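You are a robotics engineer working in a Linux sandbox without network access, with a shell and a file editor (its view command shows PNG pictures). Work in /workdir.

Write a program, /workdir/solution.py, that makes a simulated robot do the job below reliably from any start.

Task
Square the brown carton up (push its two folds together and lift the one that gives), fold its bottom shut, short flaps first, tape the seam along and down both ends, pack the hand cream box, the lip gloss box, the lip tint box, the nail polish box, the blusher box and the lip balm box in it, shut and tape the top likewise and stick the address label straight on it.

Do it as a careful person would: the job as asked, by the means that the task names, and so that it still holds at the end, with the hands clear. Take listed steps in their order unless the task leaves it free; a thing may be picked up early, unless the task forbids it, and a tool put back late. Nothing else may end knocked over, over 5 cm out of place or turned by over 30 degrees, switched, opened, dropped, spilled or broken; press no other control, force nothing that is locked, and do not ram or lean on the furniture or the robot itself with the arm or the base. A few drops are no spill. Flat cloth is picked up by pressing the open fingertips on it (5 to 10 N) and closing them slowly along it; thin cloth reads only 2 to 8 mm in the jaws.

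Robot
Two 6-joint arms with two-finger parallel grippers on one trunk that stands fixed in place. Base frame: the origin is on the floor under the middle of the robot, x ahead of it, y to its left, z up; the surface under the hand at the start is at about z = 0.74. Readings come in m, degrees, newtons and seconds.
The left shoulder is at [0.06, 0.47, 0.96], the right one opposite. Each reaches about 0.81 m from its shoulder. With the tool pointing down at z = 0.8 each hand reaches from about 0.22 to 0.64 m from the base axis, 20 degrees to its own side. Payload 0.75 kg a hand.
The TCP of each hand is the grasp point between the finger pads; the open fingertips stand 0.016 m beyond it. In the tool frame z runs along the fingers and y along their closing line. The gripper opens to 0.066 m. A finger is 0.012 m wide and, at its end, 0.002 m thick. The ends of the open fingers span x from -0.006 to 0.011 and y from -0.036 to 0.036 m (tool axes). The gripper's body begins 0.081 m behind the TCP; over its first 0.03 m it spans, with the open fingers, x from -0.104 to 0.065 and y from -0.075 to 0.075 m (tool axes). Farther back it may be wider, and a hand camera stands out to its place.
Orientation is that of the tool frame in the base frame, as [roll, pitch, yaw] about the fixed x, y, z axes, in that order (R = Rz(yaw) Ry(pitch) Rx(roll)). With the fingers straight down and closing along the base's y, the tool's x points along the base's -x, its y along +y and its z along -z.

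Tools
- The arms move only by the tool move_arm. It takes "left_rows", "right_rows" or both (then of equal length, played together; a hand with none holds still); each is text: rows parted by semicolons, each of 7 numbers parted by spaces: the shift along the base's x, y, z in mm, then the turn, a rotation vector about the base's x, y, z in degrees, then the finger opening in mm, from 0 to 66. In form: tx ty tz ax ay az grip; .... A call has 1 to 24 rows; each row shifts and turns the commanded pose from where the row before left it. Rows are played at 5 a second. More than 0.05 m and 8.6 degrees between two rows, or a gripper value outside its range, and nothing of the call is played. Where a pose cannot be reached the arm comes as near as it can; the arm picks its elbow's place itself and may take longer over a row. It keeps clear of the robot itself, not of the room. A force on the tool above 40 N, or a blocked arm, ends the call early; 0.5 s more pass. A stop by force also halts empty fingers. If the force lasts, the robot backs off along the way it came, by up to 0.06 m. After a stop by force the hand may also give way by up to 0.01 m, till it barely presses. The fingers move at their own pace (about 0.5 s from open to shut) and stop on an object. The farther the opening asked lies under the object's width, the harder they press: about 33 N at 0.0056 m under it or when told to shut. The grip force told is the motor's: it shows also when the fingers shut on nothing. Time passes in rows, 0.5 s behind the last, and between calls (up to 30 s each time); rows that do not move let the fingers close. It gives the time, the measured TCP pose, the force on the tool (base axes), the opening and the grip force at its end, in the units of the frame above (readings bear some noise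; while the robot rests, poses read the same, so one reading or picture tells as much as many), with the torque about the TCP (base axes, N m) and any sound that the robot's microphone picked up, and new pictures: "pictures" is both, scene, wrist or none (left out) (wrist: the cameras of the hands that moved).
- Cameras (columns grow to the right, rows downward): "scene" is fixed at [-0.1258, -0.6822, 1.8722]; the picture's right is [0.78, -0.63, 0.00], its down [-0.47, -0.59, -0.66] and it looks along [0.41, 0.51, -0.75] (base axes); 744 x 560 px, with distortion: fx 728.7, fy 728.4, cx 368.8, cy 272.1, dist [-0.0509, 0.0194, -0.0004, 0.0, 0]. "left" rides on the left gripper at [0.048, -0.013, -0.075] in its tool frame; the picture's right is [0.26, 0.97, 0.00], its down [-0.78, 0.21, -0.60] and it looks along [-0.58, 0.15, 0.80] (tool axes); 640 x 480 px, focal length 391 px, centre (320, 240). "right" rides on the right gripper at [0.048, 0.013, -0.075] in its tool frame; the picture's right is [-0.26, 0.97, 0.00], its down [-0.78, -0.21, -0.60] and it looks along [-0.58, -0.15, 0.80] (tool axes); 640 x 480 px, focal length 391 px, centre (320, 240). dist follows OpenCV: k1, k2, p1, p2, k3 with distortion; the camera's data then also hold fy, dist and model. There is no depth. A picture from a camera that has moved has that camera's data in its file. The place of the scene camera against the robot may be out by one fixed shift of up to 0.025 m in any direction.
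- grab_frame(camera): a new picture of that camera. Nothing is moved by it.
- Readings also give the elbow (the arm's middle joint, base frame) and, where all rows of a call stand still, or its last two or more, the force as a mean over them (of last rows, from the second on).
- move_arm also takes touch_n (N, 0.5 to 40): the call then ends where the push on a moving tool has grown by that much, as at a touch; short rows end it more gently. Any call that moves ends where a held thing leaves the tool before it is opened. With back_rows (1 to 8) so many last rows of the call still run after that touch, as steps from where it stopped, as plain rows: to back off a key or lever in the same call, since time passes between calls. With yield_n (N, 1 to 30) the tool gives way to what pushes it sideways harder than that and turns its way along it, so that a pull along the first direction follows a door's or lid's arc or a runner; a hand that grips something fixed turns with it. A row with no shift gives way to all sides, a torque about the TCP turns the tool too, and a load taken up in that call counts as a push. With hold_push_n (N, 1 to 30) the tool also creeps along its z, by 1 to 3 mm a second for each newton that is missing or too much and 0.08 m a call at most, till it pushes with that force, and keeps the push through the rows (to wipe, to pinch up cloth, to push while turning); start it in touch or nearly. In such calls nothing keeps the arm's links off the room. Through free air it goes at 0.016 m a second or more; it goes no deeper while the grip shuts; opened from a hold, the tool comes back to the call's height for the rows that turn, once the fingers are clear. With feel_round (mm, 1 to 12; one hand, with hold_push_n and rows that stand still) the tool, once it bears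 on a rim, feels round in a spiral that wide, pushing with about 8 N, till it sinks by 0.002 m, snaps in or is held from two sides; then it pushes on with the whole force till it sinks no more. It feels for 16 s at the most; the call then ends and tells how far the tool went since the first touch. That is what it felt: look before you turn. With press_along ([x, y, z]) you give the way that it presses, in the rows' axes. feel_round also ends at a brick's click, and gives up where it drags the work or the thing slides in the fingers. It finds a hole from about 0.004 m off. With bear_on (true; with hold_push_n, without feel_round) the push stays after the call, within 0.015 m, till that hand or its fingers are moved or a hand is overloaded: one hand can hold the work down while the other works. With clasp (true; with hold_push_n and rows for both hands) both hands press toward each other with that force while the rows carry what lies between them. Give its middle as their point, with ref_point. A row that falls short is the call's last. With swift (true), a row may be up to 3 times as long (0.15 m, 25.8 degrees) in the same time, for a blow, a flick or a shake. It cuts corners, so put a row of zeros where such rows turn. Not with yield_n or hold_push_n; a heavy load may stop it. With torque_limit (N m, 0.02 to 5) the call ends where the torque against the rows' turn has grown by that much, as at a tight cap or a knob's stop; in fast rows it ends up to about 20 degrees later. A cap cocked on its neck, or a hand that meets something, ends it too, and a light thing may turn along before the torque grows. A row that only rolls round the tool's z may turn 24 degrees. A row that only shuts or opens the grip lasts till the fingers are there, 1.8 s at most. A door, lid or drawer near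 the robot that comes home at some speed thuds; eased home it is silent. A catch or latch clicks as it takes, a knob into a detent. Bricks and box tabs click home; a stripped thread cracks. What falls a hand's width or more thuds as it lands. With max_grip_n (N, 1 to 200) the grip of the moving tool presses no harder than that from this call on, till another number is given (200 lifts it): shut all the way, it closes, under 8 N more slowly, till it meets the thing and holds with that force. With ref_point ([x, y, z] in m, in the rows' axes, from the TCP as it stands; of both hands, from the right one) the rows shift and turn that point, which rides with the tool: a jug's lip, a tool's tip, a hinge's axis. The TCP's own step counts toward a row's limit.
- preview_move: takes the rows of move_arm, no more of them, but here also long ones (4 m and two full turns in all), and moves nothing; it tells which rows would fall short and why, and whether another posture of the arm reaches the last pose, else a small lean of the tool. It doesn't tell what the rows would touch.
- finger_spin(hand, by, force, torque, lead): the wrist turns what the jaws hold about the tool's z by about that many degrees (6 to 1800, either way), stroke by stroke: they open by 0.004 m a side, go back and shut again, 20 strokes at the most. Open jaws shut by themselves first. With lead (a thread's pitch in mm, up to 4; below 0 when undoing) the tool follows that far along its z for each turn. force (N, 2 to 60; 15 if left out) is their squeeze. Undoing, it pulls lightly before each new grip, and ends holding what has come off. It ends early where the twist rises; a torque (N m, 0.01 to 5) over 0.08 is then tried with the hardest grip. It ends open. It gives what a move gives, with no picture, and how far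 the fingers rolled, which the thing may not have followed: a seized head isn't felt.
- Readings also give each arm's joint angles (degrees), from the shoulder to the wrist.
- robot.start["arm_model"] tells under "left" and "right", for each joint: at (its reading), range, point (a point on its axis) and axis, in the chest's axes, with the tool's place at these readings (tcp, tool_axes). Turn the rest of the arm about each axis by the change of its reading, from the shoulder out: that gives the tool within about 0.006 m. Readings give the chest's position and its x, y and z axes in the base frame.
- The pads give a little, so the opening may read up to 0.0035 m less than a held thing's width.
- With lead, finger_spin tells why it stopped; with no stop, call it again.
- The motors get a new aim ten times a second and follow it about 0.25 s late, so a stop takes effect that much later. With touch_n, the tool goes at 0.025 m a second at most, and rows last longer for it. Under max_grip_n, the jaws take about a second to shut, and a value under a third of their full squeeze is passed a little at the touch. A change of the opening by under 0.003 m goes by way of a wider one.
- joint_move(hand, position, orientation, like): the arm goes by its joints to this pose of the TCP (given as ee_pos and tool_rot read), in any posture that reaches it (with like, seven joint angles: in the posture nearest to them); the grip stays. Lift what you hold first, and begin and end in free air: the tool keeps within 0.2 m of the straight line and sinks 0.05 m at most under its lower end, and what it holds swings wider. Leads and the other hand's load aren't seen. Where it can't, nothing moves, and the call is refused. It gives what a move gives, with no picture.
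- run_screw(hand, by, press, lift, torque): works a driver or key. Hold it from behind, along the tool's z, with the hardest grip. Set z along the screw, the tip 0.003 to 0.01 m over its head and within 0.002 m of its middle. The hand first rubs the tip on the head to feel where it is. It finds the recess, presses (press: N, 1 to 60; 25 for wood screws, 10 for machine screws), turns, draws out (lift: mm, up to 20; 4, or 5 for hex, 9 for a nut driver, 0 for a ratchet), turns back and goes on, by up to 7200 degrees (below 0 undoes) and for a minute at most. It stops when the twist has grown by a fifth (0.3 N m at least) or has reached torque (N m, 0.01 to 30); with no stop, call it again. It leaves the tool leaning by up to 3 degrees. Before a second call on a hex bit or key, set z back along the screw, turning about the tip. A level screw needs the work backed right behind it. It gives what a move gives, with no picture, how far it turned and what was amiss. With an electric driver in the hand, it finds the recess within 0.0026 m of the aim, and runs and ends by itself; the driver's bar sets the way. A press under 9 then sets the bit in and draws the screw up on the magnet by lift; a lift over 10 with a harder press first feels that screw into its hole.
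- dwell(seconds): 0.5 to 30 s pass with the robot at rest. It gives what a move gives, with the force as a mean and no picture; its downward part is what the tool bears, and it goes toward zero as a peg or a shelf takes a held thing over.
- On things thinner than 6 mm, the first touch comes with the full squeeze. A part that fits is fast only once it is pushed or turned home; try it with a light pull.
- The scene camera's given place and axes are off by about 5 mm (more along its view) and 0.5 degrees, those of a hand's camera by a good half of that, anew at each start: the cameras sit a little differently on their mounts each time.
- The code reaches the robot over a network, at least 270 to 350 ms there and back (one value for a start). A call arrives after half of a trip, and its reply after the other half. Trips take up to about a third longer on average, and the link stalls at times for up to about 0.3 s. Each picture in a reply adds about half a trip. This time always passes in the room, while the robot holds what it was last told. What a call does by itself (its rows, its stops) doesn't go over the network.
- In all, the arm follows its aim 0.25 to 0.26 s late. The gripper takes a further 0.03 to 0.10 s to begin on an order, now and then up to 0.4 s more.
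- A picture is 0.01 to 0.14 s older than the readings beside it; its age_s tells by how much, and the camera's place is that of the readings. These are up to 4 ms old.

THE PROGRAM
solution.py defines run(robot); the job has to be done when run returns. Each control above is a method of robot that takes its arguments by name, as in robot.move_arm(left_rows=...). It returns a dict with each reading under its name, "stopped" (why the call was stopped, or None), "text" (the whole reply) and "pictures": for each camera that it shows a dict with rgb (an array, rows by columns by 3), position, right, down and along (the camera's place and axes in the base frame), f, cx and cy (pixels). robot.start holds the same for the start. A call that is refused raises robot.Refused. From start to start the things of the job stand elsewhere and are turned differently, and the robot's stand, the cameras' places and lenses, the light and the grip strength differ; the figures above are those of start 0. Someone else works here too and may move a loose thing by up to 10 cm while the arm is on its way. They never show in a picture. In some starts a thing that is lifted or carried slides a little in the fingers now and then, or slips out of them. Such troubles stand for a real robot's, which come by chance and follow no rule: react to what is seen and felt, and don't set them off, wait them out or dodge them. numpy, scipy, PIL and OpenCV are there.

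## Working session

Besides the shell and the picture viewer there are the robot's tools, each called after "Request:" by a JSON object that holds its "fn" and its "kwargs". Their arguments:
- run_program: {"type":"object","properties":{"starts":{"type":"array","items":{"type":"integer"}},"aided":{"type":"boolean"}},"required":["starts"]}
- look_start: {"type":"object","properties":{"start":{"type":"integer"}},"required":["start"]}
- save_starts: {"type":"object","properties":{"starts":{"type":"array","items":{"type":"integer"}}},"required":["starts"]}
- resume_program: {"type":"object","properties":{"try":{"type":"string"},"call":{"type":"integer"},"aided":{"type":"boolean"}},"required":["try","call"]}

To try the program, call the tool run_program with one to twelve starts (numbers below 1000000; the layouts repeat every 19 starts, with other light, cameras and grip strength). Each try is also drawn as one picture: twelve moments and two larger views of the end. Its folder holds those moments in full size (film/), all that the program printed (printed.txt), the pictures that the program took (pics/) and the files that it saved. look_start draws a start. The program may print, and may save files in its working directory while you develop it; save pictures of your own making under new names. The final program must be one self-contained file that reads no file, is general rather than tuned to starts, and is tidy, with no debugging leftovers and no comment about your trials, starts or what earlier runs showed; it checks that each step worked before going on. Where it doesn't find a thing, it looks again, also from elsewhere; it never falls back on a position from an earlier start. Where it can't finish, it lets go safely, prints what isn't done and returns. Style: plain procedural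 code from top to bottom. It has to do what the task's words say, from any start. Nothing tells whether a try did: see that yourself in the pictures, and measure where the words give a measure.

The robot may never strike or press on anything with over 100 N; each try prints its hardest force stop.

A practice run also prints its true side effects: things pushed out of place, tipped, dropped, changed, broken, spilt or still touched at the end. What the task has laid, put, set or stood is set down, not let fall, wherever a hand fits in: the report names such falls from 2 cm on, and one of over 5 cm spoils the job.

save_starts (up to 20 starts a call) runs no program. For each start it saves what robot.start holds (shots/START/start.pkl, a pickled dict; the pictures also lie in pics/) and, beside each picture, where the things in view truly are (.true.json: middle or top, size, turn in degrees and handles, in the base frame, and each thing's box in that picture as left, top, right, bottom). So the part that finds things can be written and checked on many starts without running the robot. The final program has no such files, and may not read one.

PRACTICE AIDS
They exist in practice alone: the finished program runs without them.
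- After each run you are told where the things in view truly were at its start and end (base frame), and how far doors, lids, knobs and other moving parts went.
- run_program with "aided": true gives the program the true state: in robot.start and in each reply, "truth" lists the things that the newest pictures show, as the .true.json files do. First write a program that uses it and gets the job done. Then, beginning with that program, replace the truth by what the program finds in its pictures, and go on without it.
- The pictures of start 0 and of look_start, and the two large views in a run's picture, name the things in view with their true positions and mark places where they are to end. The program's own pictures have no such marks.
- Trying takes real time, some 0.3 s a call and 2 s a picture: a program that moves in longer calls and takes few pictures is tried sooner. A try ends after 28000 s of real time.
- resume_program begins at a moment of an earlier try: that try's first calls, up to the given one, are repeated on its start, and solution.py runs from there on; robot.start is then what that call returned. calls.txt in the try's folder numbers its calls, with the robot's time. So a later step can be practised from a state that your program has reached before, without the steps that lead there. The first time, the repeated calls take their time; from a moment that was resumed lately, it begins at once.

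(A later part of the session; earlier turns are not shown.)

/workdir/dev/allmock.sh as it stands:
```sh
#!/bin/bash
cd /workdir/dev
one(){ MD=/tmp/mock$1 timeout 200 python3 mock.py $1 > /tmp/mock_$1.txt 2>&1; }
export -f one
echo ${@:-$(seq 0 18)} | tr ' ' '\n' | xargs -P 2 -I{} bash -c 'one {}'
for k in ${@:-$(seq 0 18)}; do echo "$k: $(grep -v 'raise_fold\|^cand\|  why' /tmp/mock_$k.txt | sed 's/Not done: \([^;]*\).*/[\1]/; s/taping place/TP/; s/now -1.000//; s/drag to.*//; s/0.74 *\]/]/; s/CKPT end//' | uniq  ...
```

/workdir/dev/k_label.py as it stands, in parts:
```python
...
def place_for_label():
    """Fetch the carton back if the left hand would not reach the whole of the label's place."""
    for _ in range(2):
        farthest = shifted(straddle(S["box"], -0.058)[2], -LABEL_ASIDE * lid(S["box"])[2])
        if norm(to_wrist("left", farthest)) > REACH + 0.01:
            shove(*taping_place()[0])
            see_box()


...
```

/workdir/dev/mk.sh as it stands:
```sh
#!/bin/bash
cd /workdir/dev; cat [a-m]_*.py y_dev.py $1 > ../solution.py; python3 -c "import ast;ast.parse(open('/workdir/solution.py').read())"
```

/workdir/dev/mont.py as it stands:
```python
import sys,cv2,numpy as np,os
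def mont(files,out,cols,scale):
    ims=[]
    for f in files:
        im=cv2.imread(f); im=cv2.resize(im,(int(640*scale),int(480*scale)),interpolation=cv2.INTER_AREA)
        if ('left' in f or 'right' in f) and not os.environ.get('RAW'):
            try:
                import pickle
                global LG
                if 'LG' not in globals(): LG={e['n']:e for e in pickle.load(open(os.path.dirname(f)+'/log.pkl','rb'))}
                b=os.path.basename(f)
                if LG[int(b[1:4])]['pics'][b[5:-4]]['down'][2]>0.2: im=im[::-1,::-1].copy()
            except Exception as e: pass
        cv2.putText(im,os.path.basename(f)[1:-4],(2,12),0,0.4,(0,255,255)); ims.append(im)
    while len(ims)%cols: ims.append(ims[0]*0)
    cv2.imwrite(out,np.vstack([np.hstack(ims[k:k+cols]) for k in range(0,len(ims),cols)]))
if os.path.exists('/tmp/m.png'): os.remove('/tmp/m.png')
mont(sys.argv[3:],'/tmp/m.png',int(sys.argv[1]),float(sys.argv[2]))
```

```bash
cd /workdir/dev; sed -i 's/farthest)) > REACH + 0.01:/farthest)) > REACH:/' k_label.py; ./mk.sh x40.py; (GAMMA=48 ./allmock.sh > /tmp/allmock.txt 2>&1 &); F=""; for s in 96 97 100 101 103 104 107 108 111; do F="$F $(ls ../runs/061_start$s/pics/*_left.png | tail -1) $(ls ../runs/061_start$s/pics/*_right.png | tail -1)"; done; python3 mont.py 6 0.36 $F; cp /tmp/m.png /tmp/mend.png; ls ../runs/061_start111/pics/*.png | xargs -n1 basename | tr '\n' ' '
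```

```text
000_left.png 000_right.png 000_scene.png 003_left.png 005_left.png 007_left.png 008_left.png 010_left.png 013_right.png 014_right.png 016_right.png 017_right.png 019_right.png 022_right.png 024_right.png 027_left.png 028_left.png 036_left.png 036_right.png 066_left.png 066_right.png 079_left.png 079_right.png 097_left.png 097_right.png 113_left.png 113_right.png 124_left.png 124_right.png 132_left.png 132_right.png 146_left.png 146_right.png 148_right.png 151_right.png 160_left.png 202_left.png 202_right.png 203_left.png 204_right.png 215_left.png 215_right.png 227_left.png 227_right.png 238_left.png 238_right.png 263_left.png 263_right.png 264_left.png 264_right.png 275_left.png 275_right.png 283_left.png 283_right.png 309_left.png 309_right.png 310_left.png 310_right.png 321_left.png 321_right.png 329_left.png 329_right.png 355_left.png 355_right.png 356_right.png 357_left.png 363_right.png 368_left.png 373_right.png 378_left.png 384_right.png 389_left.png 394_right.png 399_left.png 405_right.png 410_left.png 415_right.png 420_left.png 420_right.png 436_left.png 436_right.png 447_left.png 447_right.png 454_left.png 454_right.png 462_left.png 462_right.png 470_left.png 470_right.png 478_left.png 479_right.png 481_left.png 497_left.png 497_right.png 504_left.png 504_right.png 507_right.png 508_right.png 516_left.png 555_left.png 555_right.png 556_left.png 558_right.png 561_right.png 571_left.png 587_left.png 587_right.png 
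```

View /tmp/mend.png

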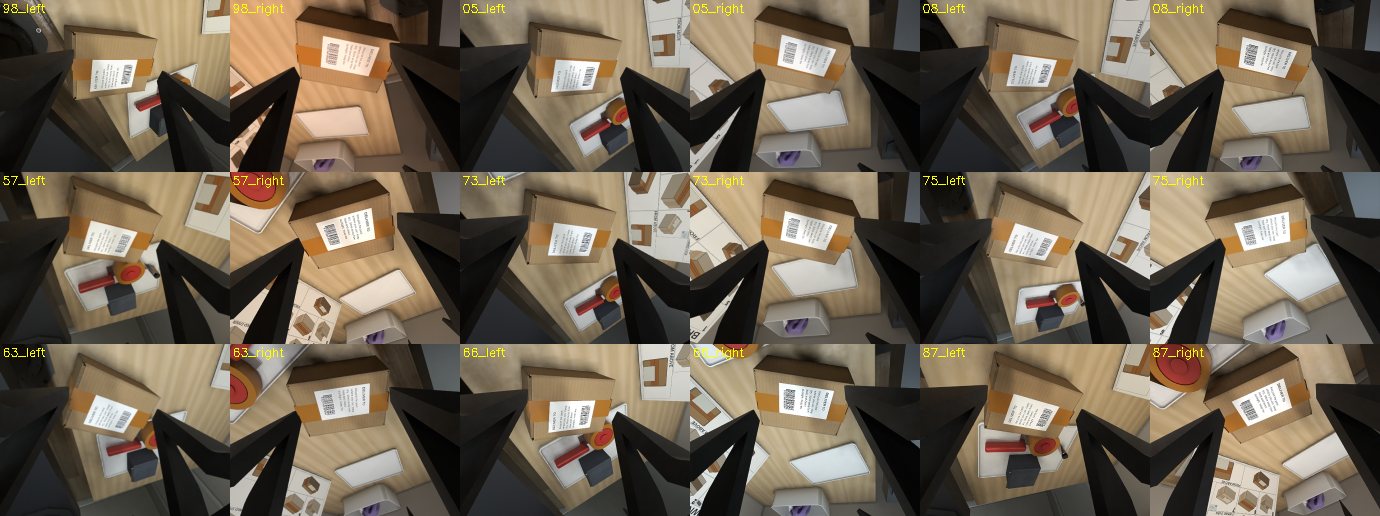

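View /workdir/runs/061_start111/film.png

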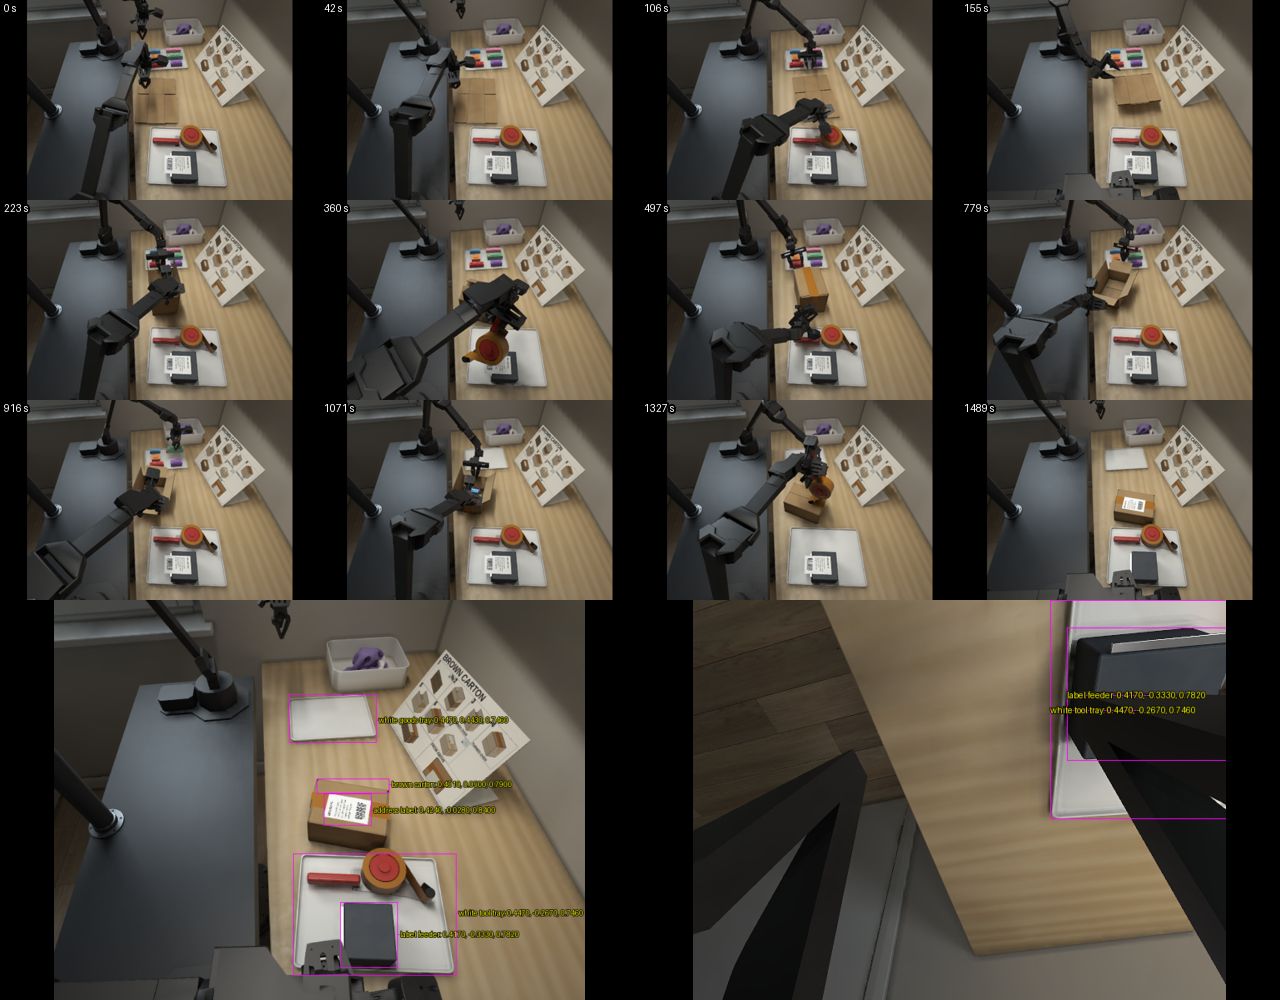

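```bash
cd /workdir/dev; for i in $(seq 200); do pgrep -f "allmock.sh" >/dev/null || break; sleep 1; done; cut -c1-200 /tmp/allmock.txt; grep -l "CRASH\|Traceback\|Stopped" /tmp/mock_*.txt; cat [a-m]_*.py > ../solution.py; cp ../solution.py final_v2.py; python3 -c "import ast;ast.parse(open('/workdir/solution.py').read())"; diff final_v1.py final_v2.py; awk 'length>120' ../solution.py
```

```text
0:  TP [ 0.385 -0.03 ] 150 room 0.015 free 12 [330 300] aside cream [330 300] free 12 [330 440] aside gloss [330 440] TP [ 0.385 -0.006 ] 150 room 0.015 call 439 t 1114.7 packgap 0.107 cpu ['0', '0', 
1:  TP [ 0.385 -0.03 ] 150 room 0.015 free 12 [350 300] aside cream [350 300] free 12 [350 440] aside gloss [350 440] TP [ 0.385 -0.006 ] 150 room 0.015 call 438 t 1112.2 packgap 0.120 cpu ['0', '0', 
2: TP [ 0.385 -0.03 ] 150 room 0.015 free 12 [350 500] aside tint [350 500] TP [ 0.385 -0.006 ] 150 room 0.015 call 416 t 1032.4 packgap 0.135 cpu ['0', '0', '1', '1', '1', '1', '3', '1', '0', '0'] 
3:  TP [ 0.385 -0.03 ] 150 room 0.015 TP [ 0.385 -0.006 ] 150 room 0.015 call 406 t 1011.4 packgap 0.119 cpu ['0', '0', '2', '1', '1', '1', '2', '1', '0', '0'] 
4:  TP [ 0.385 -0.03 ] 150 room 0.015 free 12 [330 300] aside tint [330 300] TP [ 0.385 -0.006 ] 150 room 0.015 call 423 t 1063.0 packgap 0.065 cpu ['0', '0', '2', '1', '1', '1', '3', '1', '1', '1'] 
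5:  TP [ 0.385 -0.03 ] 150 room 0.015 free 12 [350 540] aside gloss [350 540] TP [ 0.385 -0.006 ] 150 room 0.015 call 422 t 1058.2 packgap 0.117 cpu ['0', '0', '2', '1', '1', '1', '3', '1', '1', '1'] 
6:  TP [ 0.37 -0.006 ] 154 room 0.003 TP [0.385 0.018 ] 154 room 0.015 call 410 t 1027.5 packgap 0.116 cpu ['0', '0', '2', '3', '1', '1', '2', '1', '1', '1'] 
7:  TP [ 0.385 -0.03 ] 150 room 0.015 free 12 [350 540] aside tint [350 540] TP [ 0.385 -0.006 ] 150 room 0.015 call 422 t 1058.2 packgap 0.119 cpu ['0', '0', '2', '2', '1', '1', '5', '2', '1', '1'] 
8:  TP [ 0.385 -0.03 ] 150 room 0.015 free 12 [350 440] aside tint [350 440] TP [ 0.385 -0.018 ] 150 room 0.015 call 433 t 1081.2 packgap 0.131 cpu ['0', '0', '2', '2', '1', '1', '5', '1', '1', '1'] 
9:  TP [ 0.385 -0.03 ] 150 room 0.015 TP [ 0.385 -0.006 ] 150 room 0.015 call 419 t 1065.5 packgap 0.130 cpu ['0', '0', '2', '1', '1', '1', '2', '1', '0', '0'] 
10:  TP [ 0.385 -0.03 ] 150 room 0.015 free 12 [350 440] aside tint [350 440] TP [ 0.385 -0.018 ] 150 room 0.015 call 440 t 1105.2 packgap 0.131 cpu ['0', '0', '2', '1', '1', '1', '5', '1', '1', '1'] 
11:  TP [ 0.385 -0.03 ] 150 room 0.015 TP [ 0.385 -0.006 ] 150 room 0.015 call 407 t 1015.3 packgap 0.119 cpu ['0', '0', '2', '2', '1', '1', '3', '1', '1', '0'] 
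12:  TP [ 0.385 -0.018 ] 154 room 0.015 TP [ 0.385 -0.006 ] 150 room 0.015 call 414 t 1042.8 packgap 0.112 cpu ['0', '0', '2', '2', '1', '1', '3', '2', '1', '1'] 
13:  TP [ 0.37 -0.006 ] 154 room 0.004 TP [0.385 0.006 ] 154 room 0.015 call 416 t 1041.8 packgap 0.113 cpu ['0', '0', '3', '4', '1', '1', '3', '2', '1', '1'] 
14:  TP [ 0.385 -0.03 ] 150 room 0.015 TP [ 0.385 -0.006 ] 150 room 0.015 call 408 t 1021.0 packgap 0.119 cpu ['0', '0', '2', '2', '1', '1', '3', '2', '1', '1'] 
15:  TP [ 0.385 -0.03 ] 150 room 0.015 free 12 [290 300] aside tint [290 300] TP [ 0.385 -0.006 ] 150 room 0.015 call 423 t 1061.3 packgap 0.121 cpu ['0', '0', '2', '1', '1', '1', '4', '2', '1', '1'] 
16:  TP [ 0.37 -0.006 ] 154 room 0.005 TP [0.385 0.006 ] 154 room 0.015 call 408 t 1021.8 packgap 0.114 cpu ['0', '0', '2', '4', '1', '1', '3', '2', '1', '1'] 
17:  TP [ 0.385 -0.03 ] 150 room 0.015 TP [ 0.385 -0.006 ] 150 room 0.015 call 407 t 1013.5 packgap 0.119 cpu ['0', '0', '2', '1', '1', '1', '3', '2', '1', '1'] 
18:  TP [ 0.385 -0.03 ] 150 room 0.015 TP [ 0.385 -0.006 ] 150 room 0.015 call 407 t 1010.5 packgap 0.118 cpu ['0', '0', '2', '2', '1', '1', '2', '1', '1', '1'] 
1206,1207c1206,1209
< def clasp(stations, offset, attitudes, opening, force):
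<     """Clasp the carton's end walls between the fingertips of both hands and take it through some poses."""
---
> def clasp(stations, offset, attitudes, opening, force, spare=()):
>     """Clasp the carton's end walls between the fingertips of both hands and take it through some poses.
> 
>     A hand that has no room in any of the attitudes takes the first spare one that will do."""
1210c1212,1216
<         paths.update(best_of(({h: clasp_path(stations, h, offset, *a)} for a in attitudes), leave_out=("carton",)))
---
>         try:
>             paths.update(best_of(({h: clasp_path(stations, h, offset, *a)} for a in attitudes), leave_out=("carton",)))
>         except Unfinished:
>             paths.update(best_of(({h: clasp_path(stations, h, offset, *a)} for a in spare), 0.004,
>                                  leave_out=("carton",)))
1232c1238,1239
<     clasp(stations + [resting(stations[-1])], 0.022 * EZ, attitudes, 0.0, 4.0)
---
>     sidelong = [(np.pi / 2, rad(a), 1, rad(off), 0) for off in (-45, -55, -62, -69, -76, -83) for a in (55, 45, 36)]
>     clasp(stations + [resting(stations[-1])], 0.022 * EZ, attitudes, 0.0, 4.0, sidelong)
1392c1399,1400
<     would jam on its edge. That one waits upright until the other has pressed it down."""
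---
>     would jam on its edge. That one waits upright until the other has pressed it down.
>     On the empty carton, a flap that is half shut already goes first, and its hand holds the carton down."""
1396c1404,1409
<     if not upside_down(box):
---
>     if upside_down(box):
>         ahead = box["flaps"][pair[0]] - box["flaps"][pair[1]]
>         in_turn, reverse = abs(ahead) > rad(22), ahead > 0
>     else:
>         in_turn, reverse = True, box["flaps"][short[0]] < box["flaps"][short[1]] - rad(4)
>     if in_turn:
1399c1412
<         if box["flaps"][short[0]] < box["flaps"][short[1]] - rad(4):
---
>         if reverse:
2294a2308,2316
> def place_for_label():
>     """Fetch the carton back if the left hand would not reach the whole of the label's place."""
>     for _ in range(2):
>         farthest = shifted(straddle(S["box"], -0.058)[2], -LABEL_ASIDE * lid(S["box"])[2])
>         if norm(to_wrist("left", farthest)) > REACH:
>             shove(*taping_place()[0])
>             see_box()
> 
> 
2296a2319
>     place_for_label()
```

Request:
{"fn": "run_program", "kwargs": {"starts": [114,117,118,121,124,125,128,129,131,132]}}

```text
start 114: the program ran to its end; ended at 1130 s after 412 calls; force stops 0; side effects: none; picture: runs/062_start114/film.png
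truly, at the start (base frame, m): brown carton middle [0.471, 0.068, 0.742], turned -121.0 degrees; hand cream box middle [0.606, 0.33, 0.762], turned -92.0 degrees; brown carton inside top [0.435, 0.09, 0.813], turned -121.0 degrees; lip gloss box middle [0.608, 0.405, 0.758], turned -92.0 degrees; lip tint box middle [0.464, 0.259, 0.759], turned -92.0 degrees; blusher box middle [0.466, 0.334, 0.757], turned -92.0 degrees; lip balm box middle [0.468, 0.409, 0.758], turned -92.0 degrees; address label middle [0.429, -0.448, 0.82], turned -85.0 degrees; brown carton back wall middle [0.399, -0.052, 0.751], turned to 178.0 degrees (shut 90.0, open 0.0); brown carton back bottom flap middle [0.328, -0.009, 0.751], turned to 0.0 degrees (shut 90.0, open 0.0); brown carton back top flap middle [0.471, -0.095, 0.751], turned to 0.0 degrees (shut 90.0, open 0.0); brown carton front bottom flap middle [0.399, 0.111, 0.742], turned to 0.0 degrees (shut 90.0, open 0.0); brown carton left wall middle [0.487, 0.094, 0.748], turned to 2.0 degrees (shut 90.0, open 0.0); brown carton left bottom flap middle [0.418, 0.135, 0.748], turned to 0.0 degrees (shut 90.0, open 0.0); brown carton front top flap middle [0.543, 0.025, 0.742], turned to 0.0 degrees (shut 90.0, open 0.0); white goods tray middle [0.536, 0.332, 0.746], turned -92.0 degrees
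truly, at the end (base frame, m): brown carton middle [0.407, 0.037, 0.79], turned -33.0 degrees; address label middle [0.359, -0.034, 0.84], turned 57.0 degrees; label feeder middle [0.456, -0.446, 0.782], turned -85.0 degrees; white tool tray middle [0.468, -0.374, 0.746], turned -85.0 degrees; red tape gun middle [0.46, -0.305, 0.774], turned 3.0 degrees; white goods tray middle [0.536, 0.332, 0.746], turned -92.0 degrees
truly, parts that move: brown carton back wall turns from 90 (shut) to 0 (open) degrees: 178 at the start, 45 to 178 on the way, 91.5 at the end; brown carton back bottom flap turns from 90 (shut) to 0 (open) degrees: 0 at the start, -15.4 to 90.3 on the way, 90 at the end; brown carton back top flap turns from 90 (shut) to 0 (open) degrees: 0 at the start, -123.2 to 90.3 on the way, 90.2 at the end; brown carton front bottom flap turns from 90 (shut) to 0 (open) degrees: 0 at the start, -0.4 to 90.3 on the way, 90 at the end; brown carton left wall turns from 90 (shut) to 0 (open) degrees: 2 at the start, 2 to 135 on the way, 88.5 at the end; brown carton left bottom flap turns from 90 (shut) to 0 (open) degrees: 0 at the start, 0 to 147.1 on the way, 89.7 at the end; brown carton front top flap turns from 90 (shut) to 0 (open) degrees: 0 at the start, -126.3 to 90.4 on the way, 90.3 at the end; brown carton left top flap turns from 90 (shut) to 0 (open) degrees: 0 at the start, -124.5 to 137.2 on the way, 90 at the end

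start 117: the program ran to its end; ended at 1081 s after 395 calls; force stops 0; side effects: none; picture: runs/062_start117/film.png
truly, at the start (base frame, m): hand cream box middle [0.508, 0.38, 0.762], turned -88.0 degrees; brown carton inside top [0.356, 0.115, 0.813], turned -118.0 degrees; lip gloss box middle [0.506, 0.455, 0.758], turned -88.0 degrees; lip tint box middle [0.371, 0.3, 0.759], turned -88.0 degrees; nail polish box middle [0.511, 0.306, 0.762], turned -88.0 degrees; blusher box middle [0.369, 0.375, 0.757], turned -88.0 degrees; lip balm box middle [0.366, 0.45, 0.758], turned -88.0 degrees; address label middle [0.386, -0.393, 0.82], turned -94.0 degrees; brown carton back bottom flap middle [0.255, 0.01, 0.751], turned to 0.0 degrees (shut 90.0, open 0.0); brown carton back wall middle [0.329, -0.029, 0.751], turned to 178.0 degrees (shut 90.0, open 0.0); brown carton right bottom flap middle [0.244, -0.018, 0.744], turned to -0.0 degrees (shut 90.0, open 0.0); brown carton right wall middle [0.315, -0.055, 0.744], turned to 2.0 degrees (shut 90.0, open 0.0); brown carton front bottom flap middle [0.32, 0.134, 0.742], turned to 0.0 degrees (shut 90.0, open 0.0); brown carton left bottom flap middle [0.337, 0.159, 0.748], turned to 0.0 degrees (shut 90.0, open 0.0); brown carton back top flap middle [0.403, -0.067, 0.751], turned to 0.0 degrees (shut 90.0, open 0.0); brown carton left wall middle [0.408, 0.122, 0.748], turned to 2.0 degrees (shut 90.0, open 0.0)
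truly, at the end (base frame, m): brown carton middle [0.429, 0.032, 0.79], turned -33.0 degrees; address label middle [0.38, -0.041, 0.84], turned 57.0 degrees; label feeder middle [0.412, -0.395, 0.782], turned -94.0 degrees; white goods tray middle [0.438, 0.378, 0.746], turned -88.0 degrees; white tool tray middle [0.436, -0.327, 0.746], turned -94.0 degrees; red tape gun middle [0.441, -0.255, 0.774], turned -5.0 degrees
truly, parts that move: brown carton back bottom flap turns from 90 (shut) to 0 (open) degrees: 0 at the start, -12.8 to 90.3 on the way, 90 at the end; brown carton back wall turns from 90 (shut) to 0 (open) degrees: 178 at the start, 45 to 178 on the way, 90.3 at the end; brown carton right bottom flap turns from 90 (shut) to 0 (open) degrees: -0 at the start, -0.3 to 146.3 on the way, 89.7 at the end; brown carton right wall turns from 90 (shut) to 0 (open) degrees: 2 at the start, 2 to 135 on the way, 89.7 at the end; brown carton front bottom flap turns from 90 (shut) to 0 (open) degrees: 0 at the start, -0.7 to 90.4 on the way, 90 at the end; brown carton left bottom flap turns from 90 (shut) to 0 (open) degrees: 0 at the start, 0 to 146.6 on the way, 89.7 at the end; brown carton back top flap turns from 90 (shut) to 0 (open) degrees: 0 at the start, -122 to 90.4 on the way, 90.2 at the end; brown carton left wall turns from 90 (shut) to 0 (open) degrees: 2 at the start, 2 to 135 on the way, 89.7 at the end

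start 118: the program ran to its end; ended at 1119 s after 412 calls; force stops 0; side effects: none; picture: runs/062_start118/film.png
truly, at the start (base frame, m): brown carton middle [0.468, 0.092, 0.742], turned -93.0 degrees; hand cream box middle [0.473, 0.352, 0.762], turned 89.0 degrees; brown carton inside top [0.426, 0.094, 0.813], turned -93.0 degrees; lip gloss box middle [0.471, 0.277, 0.758], turned 89.0 degrees; lip tint box middle [0.615, 0.423, 0.759], turned 89.0 degrees; nail polish box middle [0.475, 0.427, 0.762], turned 89.0 degrees; blusher box middle [0.613, 0.348, 0.757], turned 89.0 degrees; lip balm box middle [0.611, 0.273, 0.758], turned 89.0 degrees; address label middle [0.415, -0.383, 0.82], turned -87.0 degrees; brown carton back bottom flap middle [0.378, -0.044, 0.751], turned to 0.0 degrees (shut 90.0, open 0.0); brown carton right bottom flap middle [0.381, -0.074, 0.744], turned to -0.0 degrees (shut 90.0, open 0.0); brown carton back wall middle [0.462, -0.047, 0.751], turned to 178.0 degrees (shut 90.0, open 0.0); brown carton front bottom flap middle [0.384, 0.096, 0.742], turned to 0.0 degrees (shut 90.0, open 0.0); brown carton left bottom flap middle [0.39, 0.126, 0.748], turned to 0.0 degrees (shut 90.0, open 0.0); brown carton right wall middle [0.461, -0.078, 0.744], turned to 2.0 degrees (shut 90.0, open 0.0); brown carton left wall middle [0.47, 0.122, 0.748], turned to 2.0 degrees (shut 90.0, open 0.0)
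truly, at the end (base frame, m): brown carton middle [0.413, 0.045, 0.79], turned -32.0 degrees; address label middle [0.363, -0.025, 0.84], turned 58.0 degrees; label feeder middle [0.441, -0.381, 0.782], turned -86.0 degrees; white tool tray middle [0.455, -0.31, 0.746], turned -86.0 degrees; white goods tray middle [0.543, 0.35, 0.746], turned 89.0 degrees; red tape gun middle [0.452, -0.238, 0.774], turned 2.0 degrees
truly, parts that move: brown carton back bottom flap turns from 90 (shut) to 0 (open) degrees: 0 at the start, -14 to 90.3 on the way, 90 at the end; brown carton right bottom flap turns from 90 (shut) to 0 (open) degrees: -0 at the start, -0.2 to 146.6 on the way, 89.7 at the end; brown carton back wall turns from 90 (shut) to 0 (open) degrees: 178 at the start, 45 to 178 on the way, 90 at the end; brown carton front bottom flap turns from 90 (shut) to 0 (open) degrees: 0 at the start, 0 to 90.3 on the way, 90 at the end; brown carton left bottom flap turns from 90 (shut) to 0 (open) degrees: 0 at the start, 0 to 146.5 on the way, 89.7 at the end; brown carton right wall turns from 90 (shut) to 0 (open) degrees: 2 at the start, 2 to 135 on the way, 90 at the end; brown carton left wall turns from 90 (shut) to 0 (open) degrees: 2 at the start, 2 to 135 on the way, 90 at the end; brown carton left top flap turns from 90 (shut) to 0 (open) degrees: 0 at the start, -121.5 to 137.2 on the way, 90 at the end

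start 121: the program ran to its end; ended at 724 s after 234 calls; force stops 2, the hardest at 40 N; side effects: pc gun is still touched; picture: runs/062_start121/film.png
truly, at the start (base frame, m): brown carton middle [0.416, 0.077, 0.742], turned -114.0 degrees; hand cream box middle [0.512, 0.327, 0.762], turned -91.0 degrees; brown carton inside top [0.378, 0.094, 0.813], turned -114.0 degrees; lip gloss box middle [0.512, 0.402, 0.758], turned -91.0 degrees; lip tint box middle [0.371, 0.254, 0.759], turned -91.0 degrees; nail polish box middle [0.511, 0.252, 0.762], turned -91.0 degrees; blusher box middle [0.372, 0.329, 0.757], turned -91.0 degrees; lip balm box middle [0.372, 0.404, 0.758], turned -91.0 degrees; address label middle [0.41, -0.451, 0.82], turned -86.0 degrees; white goods tray middle [0.442, 0.328, 0.746], turned -91.0 degrees; brown carton back wall middle [0.359, -0.051, 0.751], turned to 178.0 degrees (shut 90.0, open 0.0); brown carton back bottom flap middle [0.283, -0.017, 0.751], turned to 0.0 degrees (shut 90.0, open 0.0); brown carton back top flap middle [0.436, -0.085, 0.751], turned to 0.0 degrees (shut 90.0, open 0.0); brown carton left wall middle [0.429, 0.104, 0.748], turned to 2.0 degrees (shut 90.0, open 0.0); brown carton front bottom flap middle [0.34, 0.111, 0.742], turned to 0.0 degrees (shut 90.0, open 0.0); brown carton front top flap middle [0.493, 0.042, 0.742], turned to 0.0 degrees (shut 90.0, open 0.0)
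truly, at the end (base frame, m): brown carton middle [0.282, 0.574, 0.859], turned 1.0 degrees; lip tint box middle [0.371, 0.254, 0.759], turned -91.0 degrees; nail polish box middle [0.511, 0.252, 0.762], turned -91.0 degrees; lip balm box middle [0.373, 0.404, 0.758], turned -91.0 degrees; address label middle [0.41, -0.451, 0.82], turned -86.0 degrees; red tape gun middle [0.26, -0.511, 1.019], turned -179.0 degrees; brown carton front bottom flap middle [0.281, 0.598, 0.933], turned to 42.5 degrees (shut 90.0, open 0.0); brown carton right bottom flap middle [0.348, 0.648, 0.904], turned to 88.1 degrees (shut 90.0, open 0.0); brown carton left bottom flap middle [0.216, 0.644, 0.904], turned to 88.2 degrees (shut 90.0, open 0.0); brown carton back bottom flap middle [0.283, 0.69, 0.93], turned to 50.9 degrees (shut 90.0, open 0.0); brown carton right wall middle [0.384, 0.648, 0.859], turned to 88.4 degrees (shut 90.0, open 0.0); brown carton back wall middle [0.282, 0.718, 0.859], turned to 91.6 degrees (shut 90.0, open 0.0); label feeder middle [0.436, -0.449, 0.782], turned -86.0 degrees; brown carton right top flap middle [0.383, 0.647, 0.779], turned to 1.0 degrees (shut 90.0, open 0.0); brown carton back top flap middle [0.283, 0.717, 0.775], turned to 1.3 degrees (shut 90.0, open 0.0); white tool tray middle [0.45, -0.377, 0.746], turned -86.0 degrees
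truly, parts that move: brown carton back wall turns from 90 (shut) to 0 (open) degrees: 178 at the start, 45 to 178 on the way, 91.6 at the end; brown carton back bottom flap turns from 90 (shut) to 0 (open) degrees: 0 at the start, -13 to 90.3 on the way, 50.9 at the end; brown carton back top flap turns from 90 (shut) to 0 (open) degrees: 0 at the start, 0 to 1.4 on the way, 1.3 at the end; brown carton left wall turns from 90 (shut) to 0 (open) degrees: 2 at the start, 2 to 135 on the way, 88.4 at the end; brown carton front bottom flap turns from 90 (shut) to 0 (open) degrees: 0 at the start, 0 to 90.3 on the way, 42.5 at the end; brown carton front top flap turns from 90 (shut) to 0 (open) degrees: 0 at the start, 0 to 1.3 on the way, 1.3 at the end; brown carton left bottom flap turns from 90 (shut) to 0 (open) degrees: 0 at the start, 0 to 146.5 on the way, 88.2 at the end; brown carton left top flap turns from 90 (shut) to 0 (open) degrees: 0 at the start, -1.1 to 0.1 on the way, 0.1 at the end
Stopped: the right hand cannot reach [ 0.42 -0.33  0.83]. Not done: tape the bottom; turn the carton over; pack the goods; fold the top; tape the top; stick the label on.
The hands could not be emptied: the right hand cannot reach [ 0.45 -0.33  0.92].

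start 124: the program ran to its end; ended at 1206 s after 449 calls; force stops 1, the hardest at 55 N; side effects: none; picture: runs/062_start124/film.png
truly, at the start (base frame, m): hand cream box middle [0.508, 0.23, 0.762], turned -90.0 degrees; brown carton inside top [0.479, -0.008, 0.813], turned 179.0 degrees; lip gloss box middle [0.508, 0.305, 0.758], turned -90.0 degrees; lip tint box middle [0.368, 0.155, 0.759], turned -90.0 degrees; nail polish box middle [0.508, 0.155, 0.762], turned -90.0 degrees; blusher box middle [0.368, 0.23, 0.757], turned -90.0 degrees; lip balm box middle [0.368, 0.305, 0.758], turned -90.0 degrees; address label middle [0.417, -0.552, 0.82], turned -90.0 degrees; brown carton back top flap middle [0.336, -0.13, 0.751], turned to 0.0 degrees (shut 90.0, open 0.0); brown carton right top flap middle [0.306, -0.126, 0.744], turned to -0.0 degrees (shut 90.0, open 0.0); white goods tray middle [0.438, 0.23, 0.746], turned -90.0 degrees; brown carton back wall middle [0.339, -0.047, 0.751], turned to 178.0 degrees (shut 90.0, open 0.0); brown carton right wall middle [0.308, -0.046, 0.744], turned to 2.0 degrees (shut 90.0, open 0.0); brown carton back bottom flap middle [0.341, 0.037, 0.751], turned to 0.0 degrees (shut 90.0, open 0.0); brown carton front top flap middle [0.476, -0.134, 0.742], turned to 0.0 degrees (shut 90.0, open 0.0); brown carton right bottom flap middle [0.31, 0.034, 0.744], turned to -0.0 degrees (shut 90.0, open 0.0)
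truly, at the end (base frame, m): brown carton middle [0.415, 0.052, 0.79], turned -27.0 degrees; address label middle [0.372, -0.02, 0.84], turned 63.0 degrees; label feeder middle [0.443, -0.552, 0.782], turned -90.0 degrees; white tool tray middle [0.462, -0.482, 0.746], turned -90.0 degrees; red tape gun middle [0.475, -0.412, 0.774], turned -8.0 degrees; white goods tray middle [0.438, 0.23, 0.746], turned -90.0 degrees; lilac t-shirt middle [0.638, 0.491, 0.78], its own corners (two of the hem, then the upper outer ends) [[0.643, 0.572, 0.747], [0.661, 0.496, 0.746], [0.54, 0.475, 0.746], [0.711, 0.552, 0.748]], the middle of its top edge [0.585, 0.399, 0.747], 17% lying open; white laundry basket middle [0.628, 0.5, 0.79], turned 180.0 degrees
truly, parts that move: brown carton back top flap turns from 90 (shut) to 0 (open) degrees: 0 at the start, -123.7 to 90.3 on the way, 90.2 at the end; brown carton right top flap turns from 90 (shut) to 0 (open) degrees: -0 at the start, -121.3 to 146.4 on the way, 90 at the end; brown carton back wall turns from 90 (shut) to 0 (open) degrees: 178 at the start, 45 to 178 on the way, 90.6 at the end; brown carton right wall turns from 90 (shut) to 0 (open) degrees: 2 at the start, 2 to 135 on the way, 89.4 at the end; brown carton back bottom flap turns from 90 (shut) to 0 (open) degrees: 0 at the start, -14.8 to 90.3 on the way, 90 at the end; brown carton front top flap turns from 90 (shut) to 0 (open) degrees: 0 at the start, -123.9 to 90.3 on the way, 90.3 at the end; brown carton right bottom flap turns from 90 (shut) to 0 (open) degrees: -0 at the start, -0.2 to 146.2 on the way, 89.7 at the end; brown carton left top flap turns from 90 (shut) to 0 (open) degrees: 0 at the start, -120.2 to 137.2 on the way, 89.9 at the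 end

start 125: the program ran to its end; ended at 1078 s after 396 calls; force stops 0; side effects: none; picture: runs/062_start125/film.png
truly, at the start (base frame, m): brown carton middle [0.466, 0.104, 0.742], turned -91.0 degrees; hand cream box middle [0.587, 0.385, 0.762], turned -92.0 degrees; brown carton inside top [0.424, 0.105, 0.813], turned -91.0 degrees; lip gloss box middle [0.589, 0.46, 0.758], turned -92.0 degrees; lip tint box middle [0.445, 0.314, 0.759], turned -92.0 degrees; nail polish box middle [0.585, 0.31, 0.762], turned -92.0 degrees; blusher box middle [0.447, 0.389, 0.757], turned -92.0 degrees; lip balm box middle [0.449, 0.464, 0.758], turned -92.0 degrees; address label middle [0.441, -0.398, 0.82], turned -84.0 degrees; brown carton back bottom flap middle [0.379, -0.034, 0.751], turned to 0.0 degrees (shut 90.0, open 0.0); brown carton right bottom flap middle [0.382, -0.064, 0.744], turned to -0.0 degrees (shut 90.0, open 0.0); brown carton back wall middle [0.463, -0.036, 0.751], turned to 178.0 degrees (shut 90.0, open 0.0); brown carton right wall middle [0.462, -0.066, 0.744], turned to 2.0 degrees (shut 90.0, open 0.0); brown carton front bottom flap middle [0.382, 0.106, 0.742], turned to 0.0 degrees (shut 90.0, open 0.0); brown carton left bottom flap middle [0.387, 0.136, 0.748], turned to 0.0 degrees (shut 90.0, open 0.0); brown carton left wall middle [0.467, 0.134, 0.748], turned to 2.0 degrees (shut 90.0, open 0.0)
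truly, at the end (base frame, m): brown carton middle [0.409, 0.036, 0.79], turned -34.0 degrees; address label middle [0.359, -0.035, 0.84], turned 54.0 degrees; label feeder middle [0.467, -0.395, 0.782], turned -84.0 degrees; white goods tray middle [0.517, 0.387, 0.746], turned -92.0 degrees; white tool tray middle [0.478, -0.324, 0.746], turned -84.0 degrees; red tape gun middle [0.471, -0.253, 0.774], turned 5.0 degrees
truly, parts that move: brown carton back bottom flap turns from 90 (shut) to 0 (open) degrees: 0 at the start, -15.8 to 90.3 on the way, 90 at the end; brown carton right bottom flap turns from 90 (shut) to 0 (open) degrees: -0 at the start, -0.6 to 146.4 on the way, 89.7 at the end; brown carton back wall turns from 90 (shut) to 0 (open) degrees: 178 at the start, 45 to 178 on the way, 90.7 at the end; brown carton right wall turns from 90 (shut) to 0 (open) degrees: 2 at the start, 2 to 135 on the way, 89.3 at the end; brown carton front bottom flap turns from 90 (shut) to 0 (open) degrees: 0 at the start, 0 to 90.3 on the way, 90 at the end; brown carton left bottom flap turns from 90 (shut) to 0 (open) degrees: 0 at the start, 0 to 146.2 on the way, 89.7 at the end; brown carton left wall turns from 90 (shut) to 0 (open) degrees: 2 at the start, 2 to 135 on the way, 89.3 at the end; brown carton left top flap turns from 90 (shut) to 0 (open) degrees: 0 at the start, -120.9 to 137.2 on the way, 90 at the end

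start 128: the program ran to its end; ended at 1048 s after 394 calls; force stops 0; side effects: none; picture: runs/062_start128/film.png
truly, at the start (base frame, m): brown carton middle [0.387, 0.043, 0.742], turned -108.0 degrees; hand cream box middle [0.532, 0.336, 0.762], turned -93.0 degrees; brown carton inside top [0.347, 0.056, 0.813], turned -108.0 degrees; lip gloss box middle [0.536, 0.411, 0.758], turned -93.0 degrees; lip tint box middle [0.388, 0.269, 0.759], turned -93.0 degrees; nail polish box middle [0.528, 0.261, 0.762], turned -93.0 degrees; blusher box middle [0.392, 0.344, 0.757], turned -93.0 degrees; lip balm box middle [0.397, 0.419, 0.758], turned -93.0 degrees; address label middle [0.381, -0.437, 0.82], turned -93.0 degrees; brown carton back bottom flap middle [0.263, -0.064, 0.751], turned to 0.0 degrees (shut 90.0, open 0.0); white goods tray middle [0.462, 0.34, 0.746], turned -93.0 degrees; brown carton back wall middle [0.343, -0.09, 0.751], turned to 178.0 degrees (shut 90.0, open 0.0); brown carton front bottom flap middle [0.308, 0.069, 0.742], turned to 0.0 degrees (shut 90.0, open 0.0); brown carton left bottom flap middle [0.321, 0.096, 0.748], turned to 0.0 degrees (shut 90.0, open 0.0); brown carton back top flap middle [0.423, -0.117, 0.751], turned to 0.0 degrees (shut 90.0, open 0.0); brown carton left wall middle [0.397, 0.071, 0.748], turned to 2.0 degrees (shut 90.0, open 0.0)
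truly, at the end (base frame, m): brown carton middle [0.39, 0.03, 0.79], turned -32.0 degrees; address label middle [0.343, -0.042, 0.84], turned 59.0 degrees; label feeder middle [0.407, -0.438, 0.782], turned -93.0 degrees; white tool tray middle [0.429, -0.369, 0.746], turned -93.0 degrees; red tape gun middle [0.441, -0.3, 0.774], turned -4.0 degrees; white goods tray middle [0.462, 0.34, 0.746], turned -93.0 degrees; lilac t-shirt middle [0.638, 0.591, 0.78], its own corners (two of the hem, then the upper outer ends) [[0.643, 0.672, 0.747], [0.661, 0.596, 0.746], [0.54, 0.575, 0.746], [0.711, 0.652, 0.748]], the middle of its top edge [0.585, 0.499, 0.747], 17% lying open; white laundry basket middle [0.628, 0.6, 0.79], turned 180.0 degrees
truly, parts that move: brown carton back bottom flap turns from 90 (shut) to 0 (open) degrees: 0 at the start, -13.5 to 90.3 on the way, 90 at the end; brown carton back wall turns from 90 (shut) to 0 (open) degrees: 178 at the start, 45 to 178 on the way, 92.7 at the end; brown carton front bottom flap turns from 90 (shut) to 0 (open) degrees: 0 at the start, -0.1 to 90.3 on the way, 90 at the end; brown carton left bottom flap turns from 90 (shut) to 0 (open) degrees: 0 at the start, 0 to 146.5 on the way, 89.7 at the end; brown carton back top flap turns from 90 (shut) to 0 (open) degrees: 0 at the start, -124.7 to 90.3 on the way, 90.2 at the end; brown carton left wall turns from 90 (shut) to 0 (open) degrees: 2 at the start, 2 to 135 on the way, 87.3 at the end; brown carton front top flap turns from 90 (shut) to 0 (open) degrees: 0 at the start, -122.2 to 90.3 on the way, 90.3 at the end; brown carton left top flap turns from 90 (shut) to 0 (open) degrees: 0 at the start, -119.8 to 137.2 on the way, 90 at the end

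start 129: the program ran to its end; ended at 1333 s after 488 calls; force stops 0; side effects: none; picture: runs/062_start129/film.png
truly, at the start (base frame, m): brown carton middle [0.404, 0.085, 0.742], turned -85.0 degrees; hand cream box middle [0.561, 0.342, 0.762], turned -88.0 degrees; brown carton inside top [0.362, 0.081, 0.813], turned -85.0 degrees; lip gloss box middle [0.558, 0.417, 0.758], turned -88.0 degrees; lip tint box middle [0.424, 0.262, 0.759], turned -88.0 degrees; nail polish box middle [0.564, 0.267, 0.762], turned -88.0 degrees; blusher box middle [0.421, 0.337, 0.757], turned -88.0 degrees; lip balm box middle [0.418, 0.411, 0.758], turned -88.0 degrees; address label middle [0.408, -0.446, 0.82], turned -93.0 degrees; brown carton back bottom flap middle [0.334, -0.062, 0.751], turned to 0.0 degrees (shut 90.0, open 0.0); brown carton back wall middle [0.417, -0.054, 0.751], turned to 178.0 degrees (shut 90.0, open 0.0); brown carton front bottom flap middle [0.32, 0.077, 0.742], turned to 0.0 degrees (shut 90.0, open 0.0); brown carton back top flap middle [0.5, -0.046, 0.751], turned to 0.0 degrees (shut 90.0, open 0.0); brown carton left bottom flap middle [0.321, 0.107, 0.748], turned to 0.0 degrees (shut 90.0, open 0.0); brown carton left wall middle [0.401, 0.115, 0.748], turned to 2.0 degrees (shut 90.0, open 0.0); brown carton front top flap middle [0.487, 0.093, 0.742], turned to 0.0 degrees (shut 90.0, open 0.0)
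truly, at the end (base frame, m): brown carton middle [0.431, 0.057, 0.79], turned -32.0 degrees; address label middle [0.382, -0.014, 0.84], turned 57.0 degrees; label feeder middle [0.434, -0.447, 0.782], turned -93.0 degrees; white tool tray middle [0.456, -0.378, 0.746], turned -93.0 degrees; red tape gun middle [0.461, -0.303, 0.775], turned -4.0 degrees; white goods tray middle [0.492, 0.339, 0.746], turned -88.0 degrees; lilac t-shirt middle [0.638, 0.591, 0.78], its own corners (two of the hem, then the upper outer ends) [[0.642, 0.672, 0.747], [0.66, 0.596, 0.746], [0.539, 0.575, 0.746], [0.711, 0.652, 0.748]], the middle of its top edge [0.585, 0.499, 0.747], 17% lying open
truly, parts that move: brown carton back bottom flap turns from 90 (shut) to 0 (open) degrees: 0 at the start, -9.3 to 90.3 on the way, 90 at the end; brown carton back wall turns from 90 (shut) to 0 (open) degrees: 178 at the start, 45 to 178 on the way, 90 at the end; brown carton front bottom flap turns from 90 (shut) to 0 (open) degrees: 0 at the start, -0.1 to 90.3 on the way, 90 at the end; brown carton back top flap turns from 90 (shut) to 0 (open) degrees: 0 at the start, -125.7 to 90.4 on the way, 90.3 at the end; brown carton left bottom flap turns from 90 (shut) to 0 (open) degrees: 0 at the start, 0 to 146.5 on the way, 89.7 at the end; brown carton left wall turns from 90 (shut) to 0 (open) degrees: 2 at the start, 2 to 135 on the way, 90 at the end; brown carton front top flap turns from 90 (shut) to 0 (open) degrees: 0 at the start, -124.5 to 90.3 on the way, 90.3 at the end; brown carton left top flap turns from 90 (shut) to 0 (open) degrees: 0 at the start, -121.3 to 137.2 on the way, 90 at the end

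start 131: the program ran to its end; ended at 1109 s after 405 calls; force stops 0; side effects: none; picture: runs/062_start131/film.png
truly, at the start (base frame, m): brown carton middle [0.431, 0.084, 0.742], turned -71.0 degrees; hand cream box middle [0.548, 0.346, 0.762], turned -89.0 degrees; brown carton inside top [0.391, 0.07, 0.813], turned -71.0 degrees; lip gloss box middle [0.546, 0.421, 0.758], turned -89.0 degrees; lip tint box middle [0.41, 0.268, 0.759], turned -89.0 degrees; nail polish box middle [0.549, 0.271, 0.762], turned -89.0 degrees; blusher box middle [0.408, 0.343, 0.757], turned -89.0 degrees; lip balm box middle [0.406, 0.418, 0.758], turned -89.0 degrees; address label middle [0.393, -0.436, 0.82], turned -91.0 degrees; brown carton front bottom flap middle [0.352, 0.057, 0.742], turned to 0.0 degrees (shut 90.0, open 0.0); brown carton left bottom flap middle [0.346, 0.086, 0.748], turned to 0.0 degrees (shut 90.0, open 0.0); brown carton back bottom flap middle [0.398, -0.075, 0.751], turned to 0.0 degrees (shut 90.0, open 0.0); brown carton left wall middle [0.421, 0.113, 0.748], turned to 2.0 degrees (shut 90.0, open 0.0); brown carton right bottom flap middle [0.412, -0.103, 0.744], turned to -0.0 degrees (shut 90.0, open 0.0); brown carton back wall middle [0.477, -0.048, 0.751], turned to 178.0 degrees (shut 90.0, open 0.0); brown carton right wall middle [0.487, -0.077, 0.744], turned to 2.0 degrees (shut 90.0, open 0.0)
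truly, at the end (base frame, m): brown carton middle [0.4, 0.047, 0.79], turned -26.0 degrees; address label middle [0.363, -0.034, 0.84], turned 64.0 degrees; label feeder middle [0.42, -0.437, 0.782], turned -91.0 degrees; white tool tray middle [0.44, -0.367, 0.746], turned -91.0 degrees; red tape gun middle [0.44, -0.298, 0.774], turned -3.0 degrees; white goods tray middle [0.478, 0.344, 0.746], turned -89.0 degrees; lilac t-shirt middle [0.638, 0.591, 0.78], its own corners (two of the hem, then the upper outer ends) [[0.642, 0.672, 0.747], [0.66, 0.596, 0.746], [0.539, 0.575, 0.746], [0.711, 0.652, 0.748]], the middle of its top edge [0.585, 0.499, 0.747], 17% lying open; white laundry basket middle [0.628, 0.6, 0.79], turned -180.0 degrees
truly, parts that move: brown carton front bottom flap turns from 90 (shut) to 0 (open) degrees: 0 at the start, -0.1 to 90.3 on the way, 90 at the end; brown carton left bottom flap turns from 90 (shut) to 0 (open) degrees: 0 at the start, 0 to 146.1 on the way, 89.7 at the end; brown carton back bottom flap turns from 90 (shut) to 0 (open) degrees: 0 at the start, -16.6 to 90.3 on the way, 90 at the end; brown carton left wall turns from 90 (shut) to 0 (open) degrees: 2 at the start, 2 to 135 on the way, 87.5 at the end; brown carton right bottom flap turns from 90 (shut) to 0 (open) degrees: -0 at the start, -1.2 to 146.3 on the way, 89.7 at the end; brown carton back wall turns from 90 (shut) to 0 (open) degrees: 178 at the start, 45 to 178 on the way, 92.5 at the end; brown carton right wall turns from 90 (shut) to 0 (open) degrees: 2 at the start, 2 to 135 on the way, 87.5 at the end; brown carton left top flap turns from 90 (shut) to 0 (open) degrees: 0 at the start, -121.2 to 137.2 on the way, 90 at the end

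start 132: the program ran to its end; ended at 1072 s after 401 calls; force stops 1, the hardest at 43 N; side effects: none; picture: runs/062_start132/film.png
truly, at the start (base frame, m): brown carton middle [0.37, 0.11, 0.742], turned -92.0 degrees; hand cream box middle [0.409, 0.385, 0.762], turned 79.0 degrees; brown carton inside top [0.328, 0.111, 0.813], turned -92.0 degrees; lip gloss box middle [0.395, 0.312, 0.758], turned 79.0 degrees; lip tint box middle [0.561, 0.433, 0.759], turned 79.0 degrees; nail polish box middle [0.423, 0.459, 0.762], turned 79.0 degrees; blusher box middle [0.547, 0.359, 0.757], turned 79.0 degrees; lip balm box middle [0.532, 0.285, 0.758], turned 79.0 degrees; address label middle [0.37, -0.4, 0.82], turned -94.0 degrees; brown carton back wall middle [0.366, -0.03, 0.751], turned to 178.0 degrees (shut 90.0, open 0.0); brown carton back bottom flap middle [0.282, -0.028, 0.751], turned to 0.0 degrees (shut 90.0, open 0.0); brown carton back top flap middle [0.45, -0.033, 0.751], turned to 0.0 degrees (shut 90.0, open 0.0); brown carton front bottom flap middle [0.286, 0.112, 0.742], turned to 0.0 degrees (shut 90.0, open 0.0); brown carton left wall middle [0.371, 0.14, 0.748], turned to 2.0 degrees (shut 90.0, open 0.0); brown carton front top flap middle [0.454, 0.107, 0.742], turned to 0.0 degrees (shut 90.0, open 0.0); brown carton left bottom flap middle [0.291, 0.142, 0.748], turned to 0.0 degrees (shut 90.0, open 0.0)
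truly, at the end (base frame, m): brown carton middle [0.396, 0.038, 0.79], turned -29.0 degrees; address label middle [0.352, -0.036, 0.84], turned 61.0 degrees; label feeder middle [0.396, -0.402, 0.782], turned -94.0 degrees; white tool tray middle [0.419, -0.333, 0.746], turned -94.0 degrees; white goods tray middle [0.478, 0.372, 0.746], turned 79.0 degrees; red tape gun middle [0.424, -0.263, 0.774], turned -5.0 degrees
truly, parts that move: brown carton back wall turns from 90 (shut) to 0 (open) degrees: 178 at the start, 45 to 178 on the way, 92.7 at the end; brown carton back bottom flap turns from 90 (shut) to 0 (open) degrees: 0 at the start, -19.3 to 90.3 on the way, 90 at the end; brown carton back top flap turns from 90 (shut) to 0 (open) degrees: 0 at the start, -124.3 to 90.3 on the way, 90.2 at the end; brown carton front bottom flap turns from 90 (shut) to 0 (open) degrees: 0 at the start, -0.8 to 90.3 on the way, 90 at the end; brown carton left wall turns from 90 (shut) to 0 (open) degrees: 2 at the start, 2 to 135 on the way, 87.3 at the end; brown carton front top flap turns from 90 (shut) to 0 (open) degrees: 0 at the start, -123.5 to 90.3 on the way, 90.3 at the end; brown carton left bottom flap turns from 90 (shut) to 0 (open) degrees: 0 at the start, 0 to 146.4 on the way, 89.7 at the end; brown carton left top flap turns from 90 (shut) to 0 (open) degrees: 0 at the start, -118.9 to 137.1 on the way, 90 at the end
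```

```bash
cd /workdir/dev; cmp final_v2.py ../solution.py && cmp ../solution.py ../runs/062_start114/solution.py && echo same; F=""; for s in 114 117 118 124 125 128 129 131 132; do F="$F $(ls ../runs/062_start$s/pics/*_left.png | tail -1) $(ls ../runs/062_start$s/pics/*_right.png | tail -1)"; done; python3 mont.py 6 0.36 $F; cp /tmp/m.png /tmp/mend.png; ls ../runs/062_start121/pics/*.png | xargs -n1 basename | tr '\n' ' '; for s in 114 117 118 124 125 128 129 131 132; do echo "$s: $(cat ../runs/062_start$s/printed.txt)"; done
```

```text
same
000_left.png 000_right.png 000_scene.png 003_left.png 005_left.png 007_left.png 008_left.png 010_left.png 013_right.png 014_right.png 016_right.png 017_right.png 019_right.png 022_right.png 024_right.png 027_left.png 028_left.png 037_left.png 037_right.png 067_left.png 067_right.png 080_left.png 080_right.png 098_left.png 098_right.png 114_left.png 114_right.png 124_left.png 124_right.png 138_left.png 138_right.png 141_right.png 143_right.png 153_left.png 204_left.png 204_right.png 205_left.png 205_right.png 206_left.png 207_right.png 208_left.png 208_right.png 216_left.png 216_right.png 219_right.png 220_right.png 229_left.png 114: 
117: 
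118: 
124: 
125: 
128: 
129: 
131: 
132: 
```

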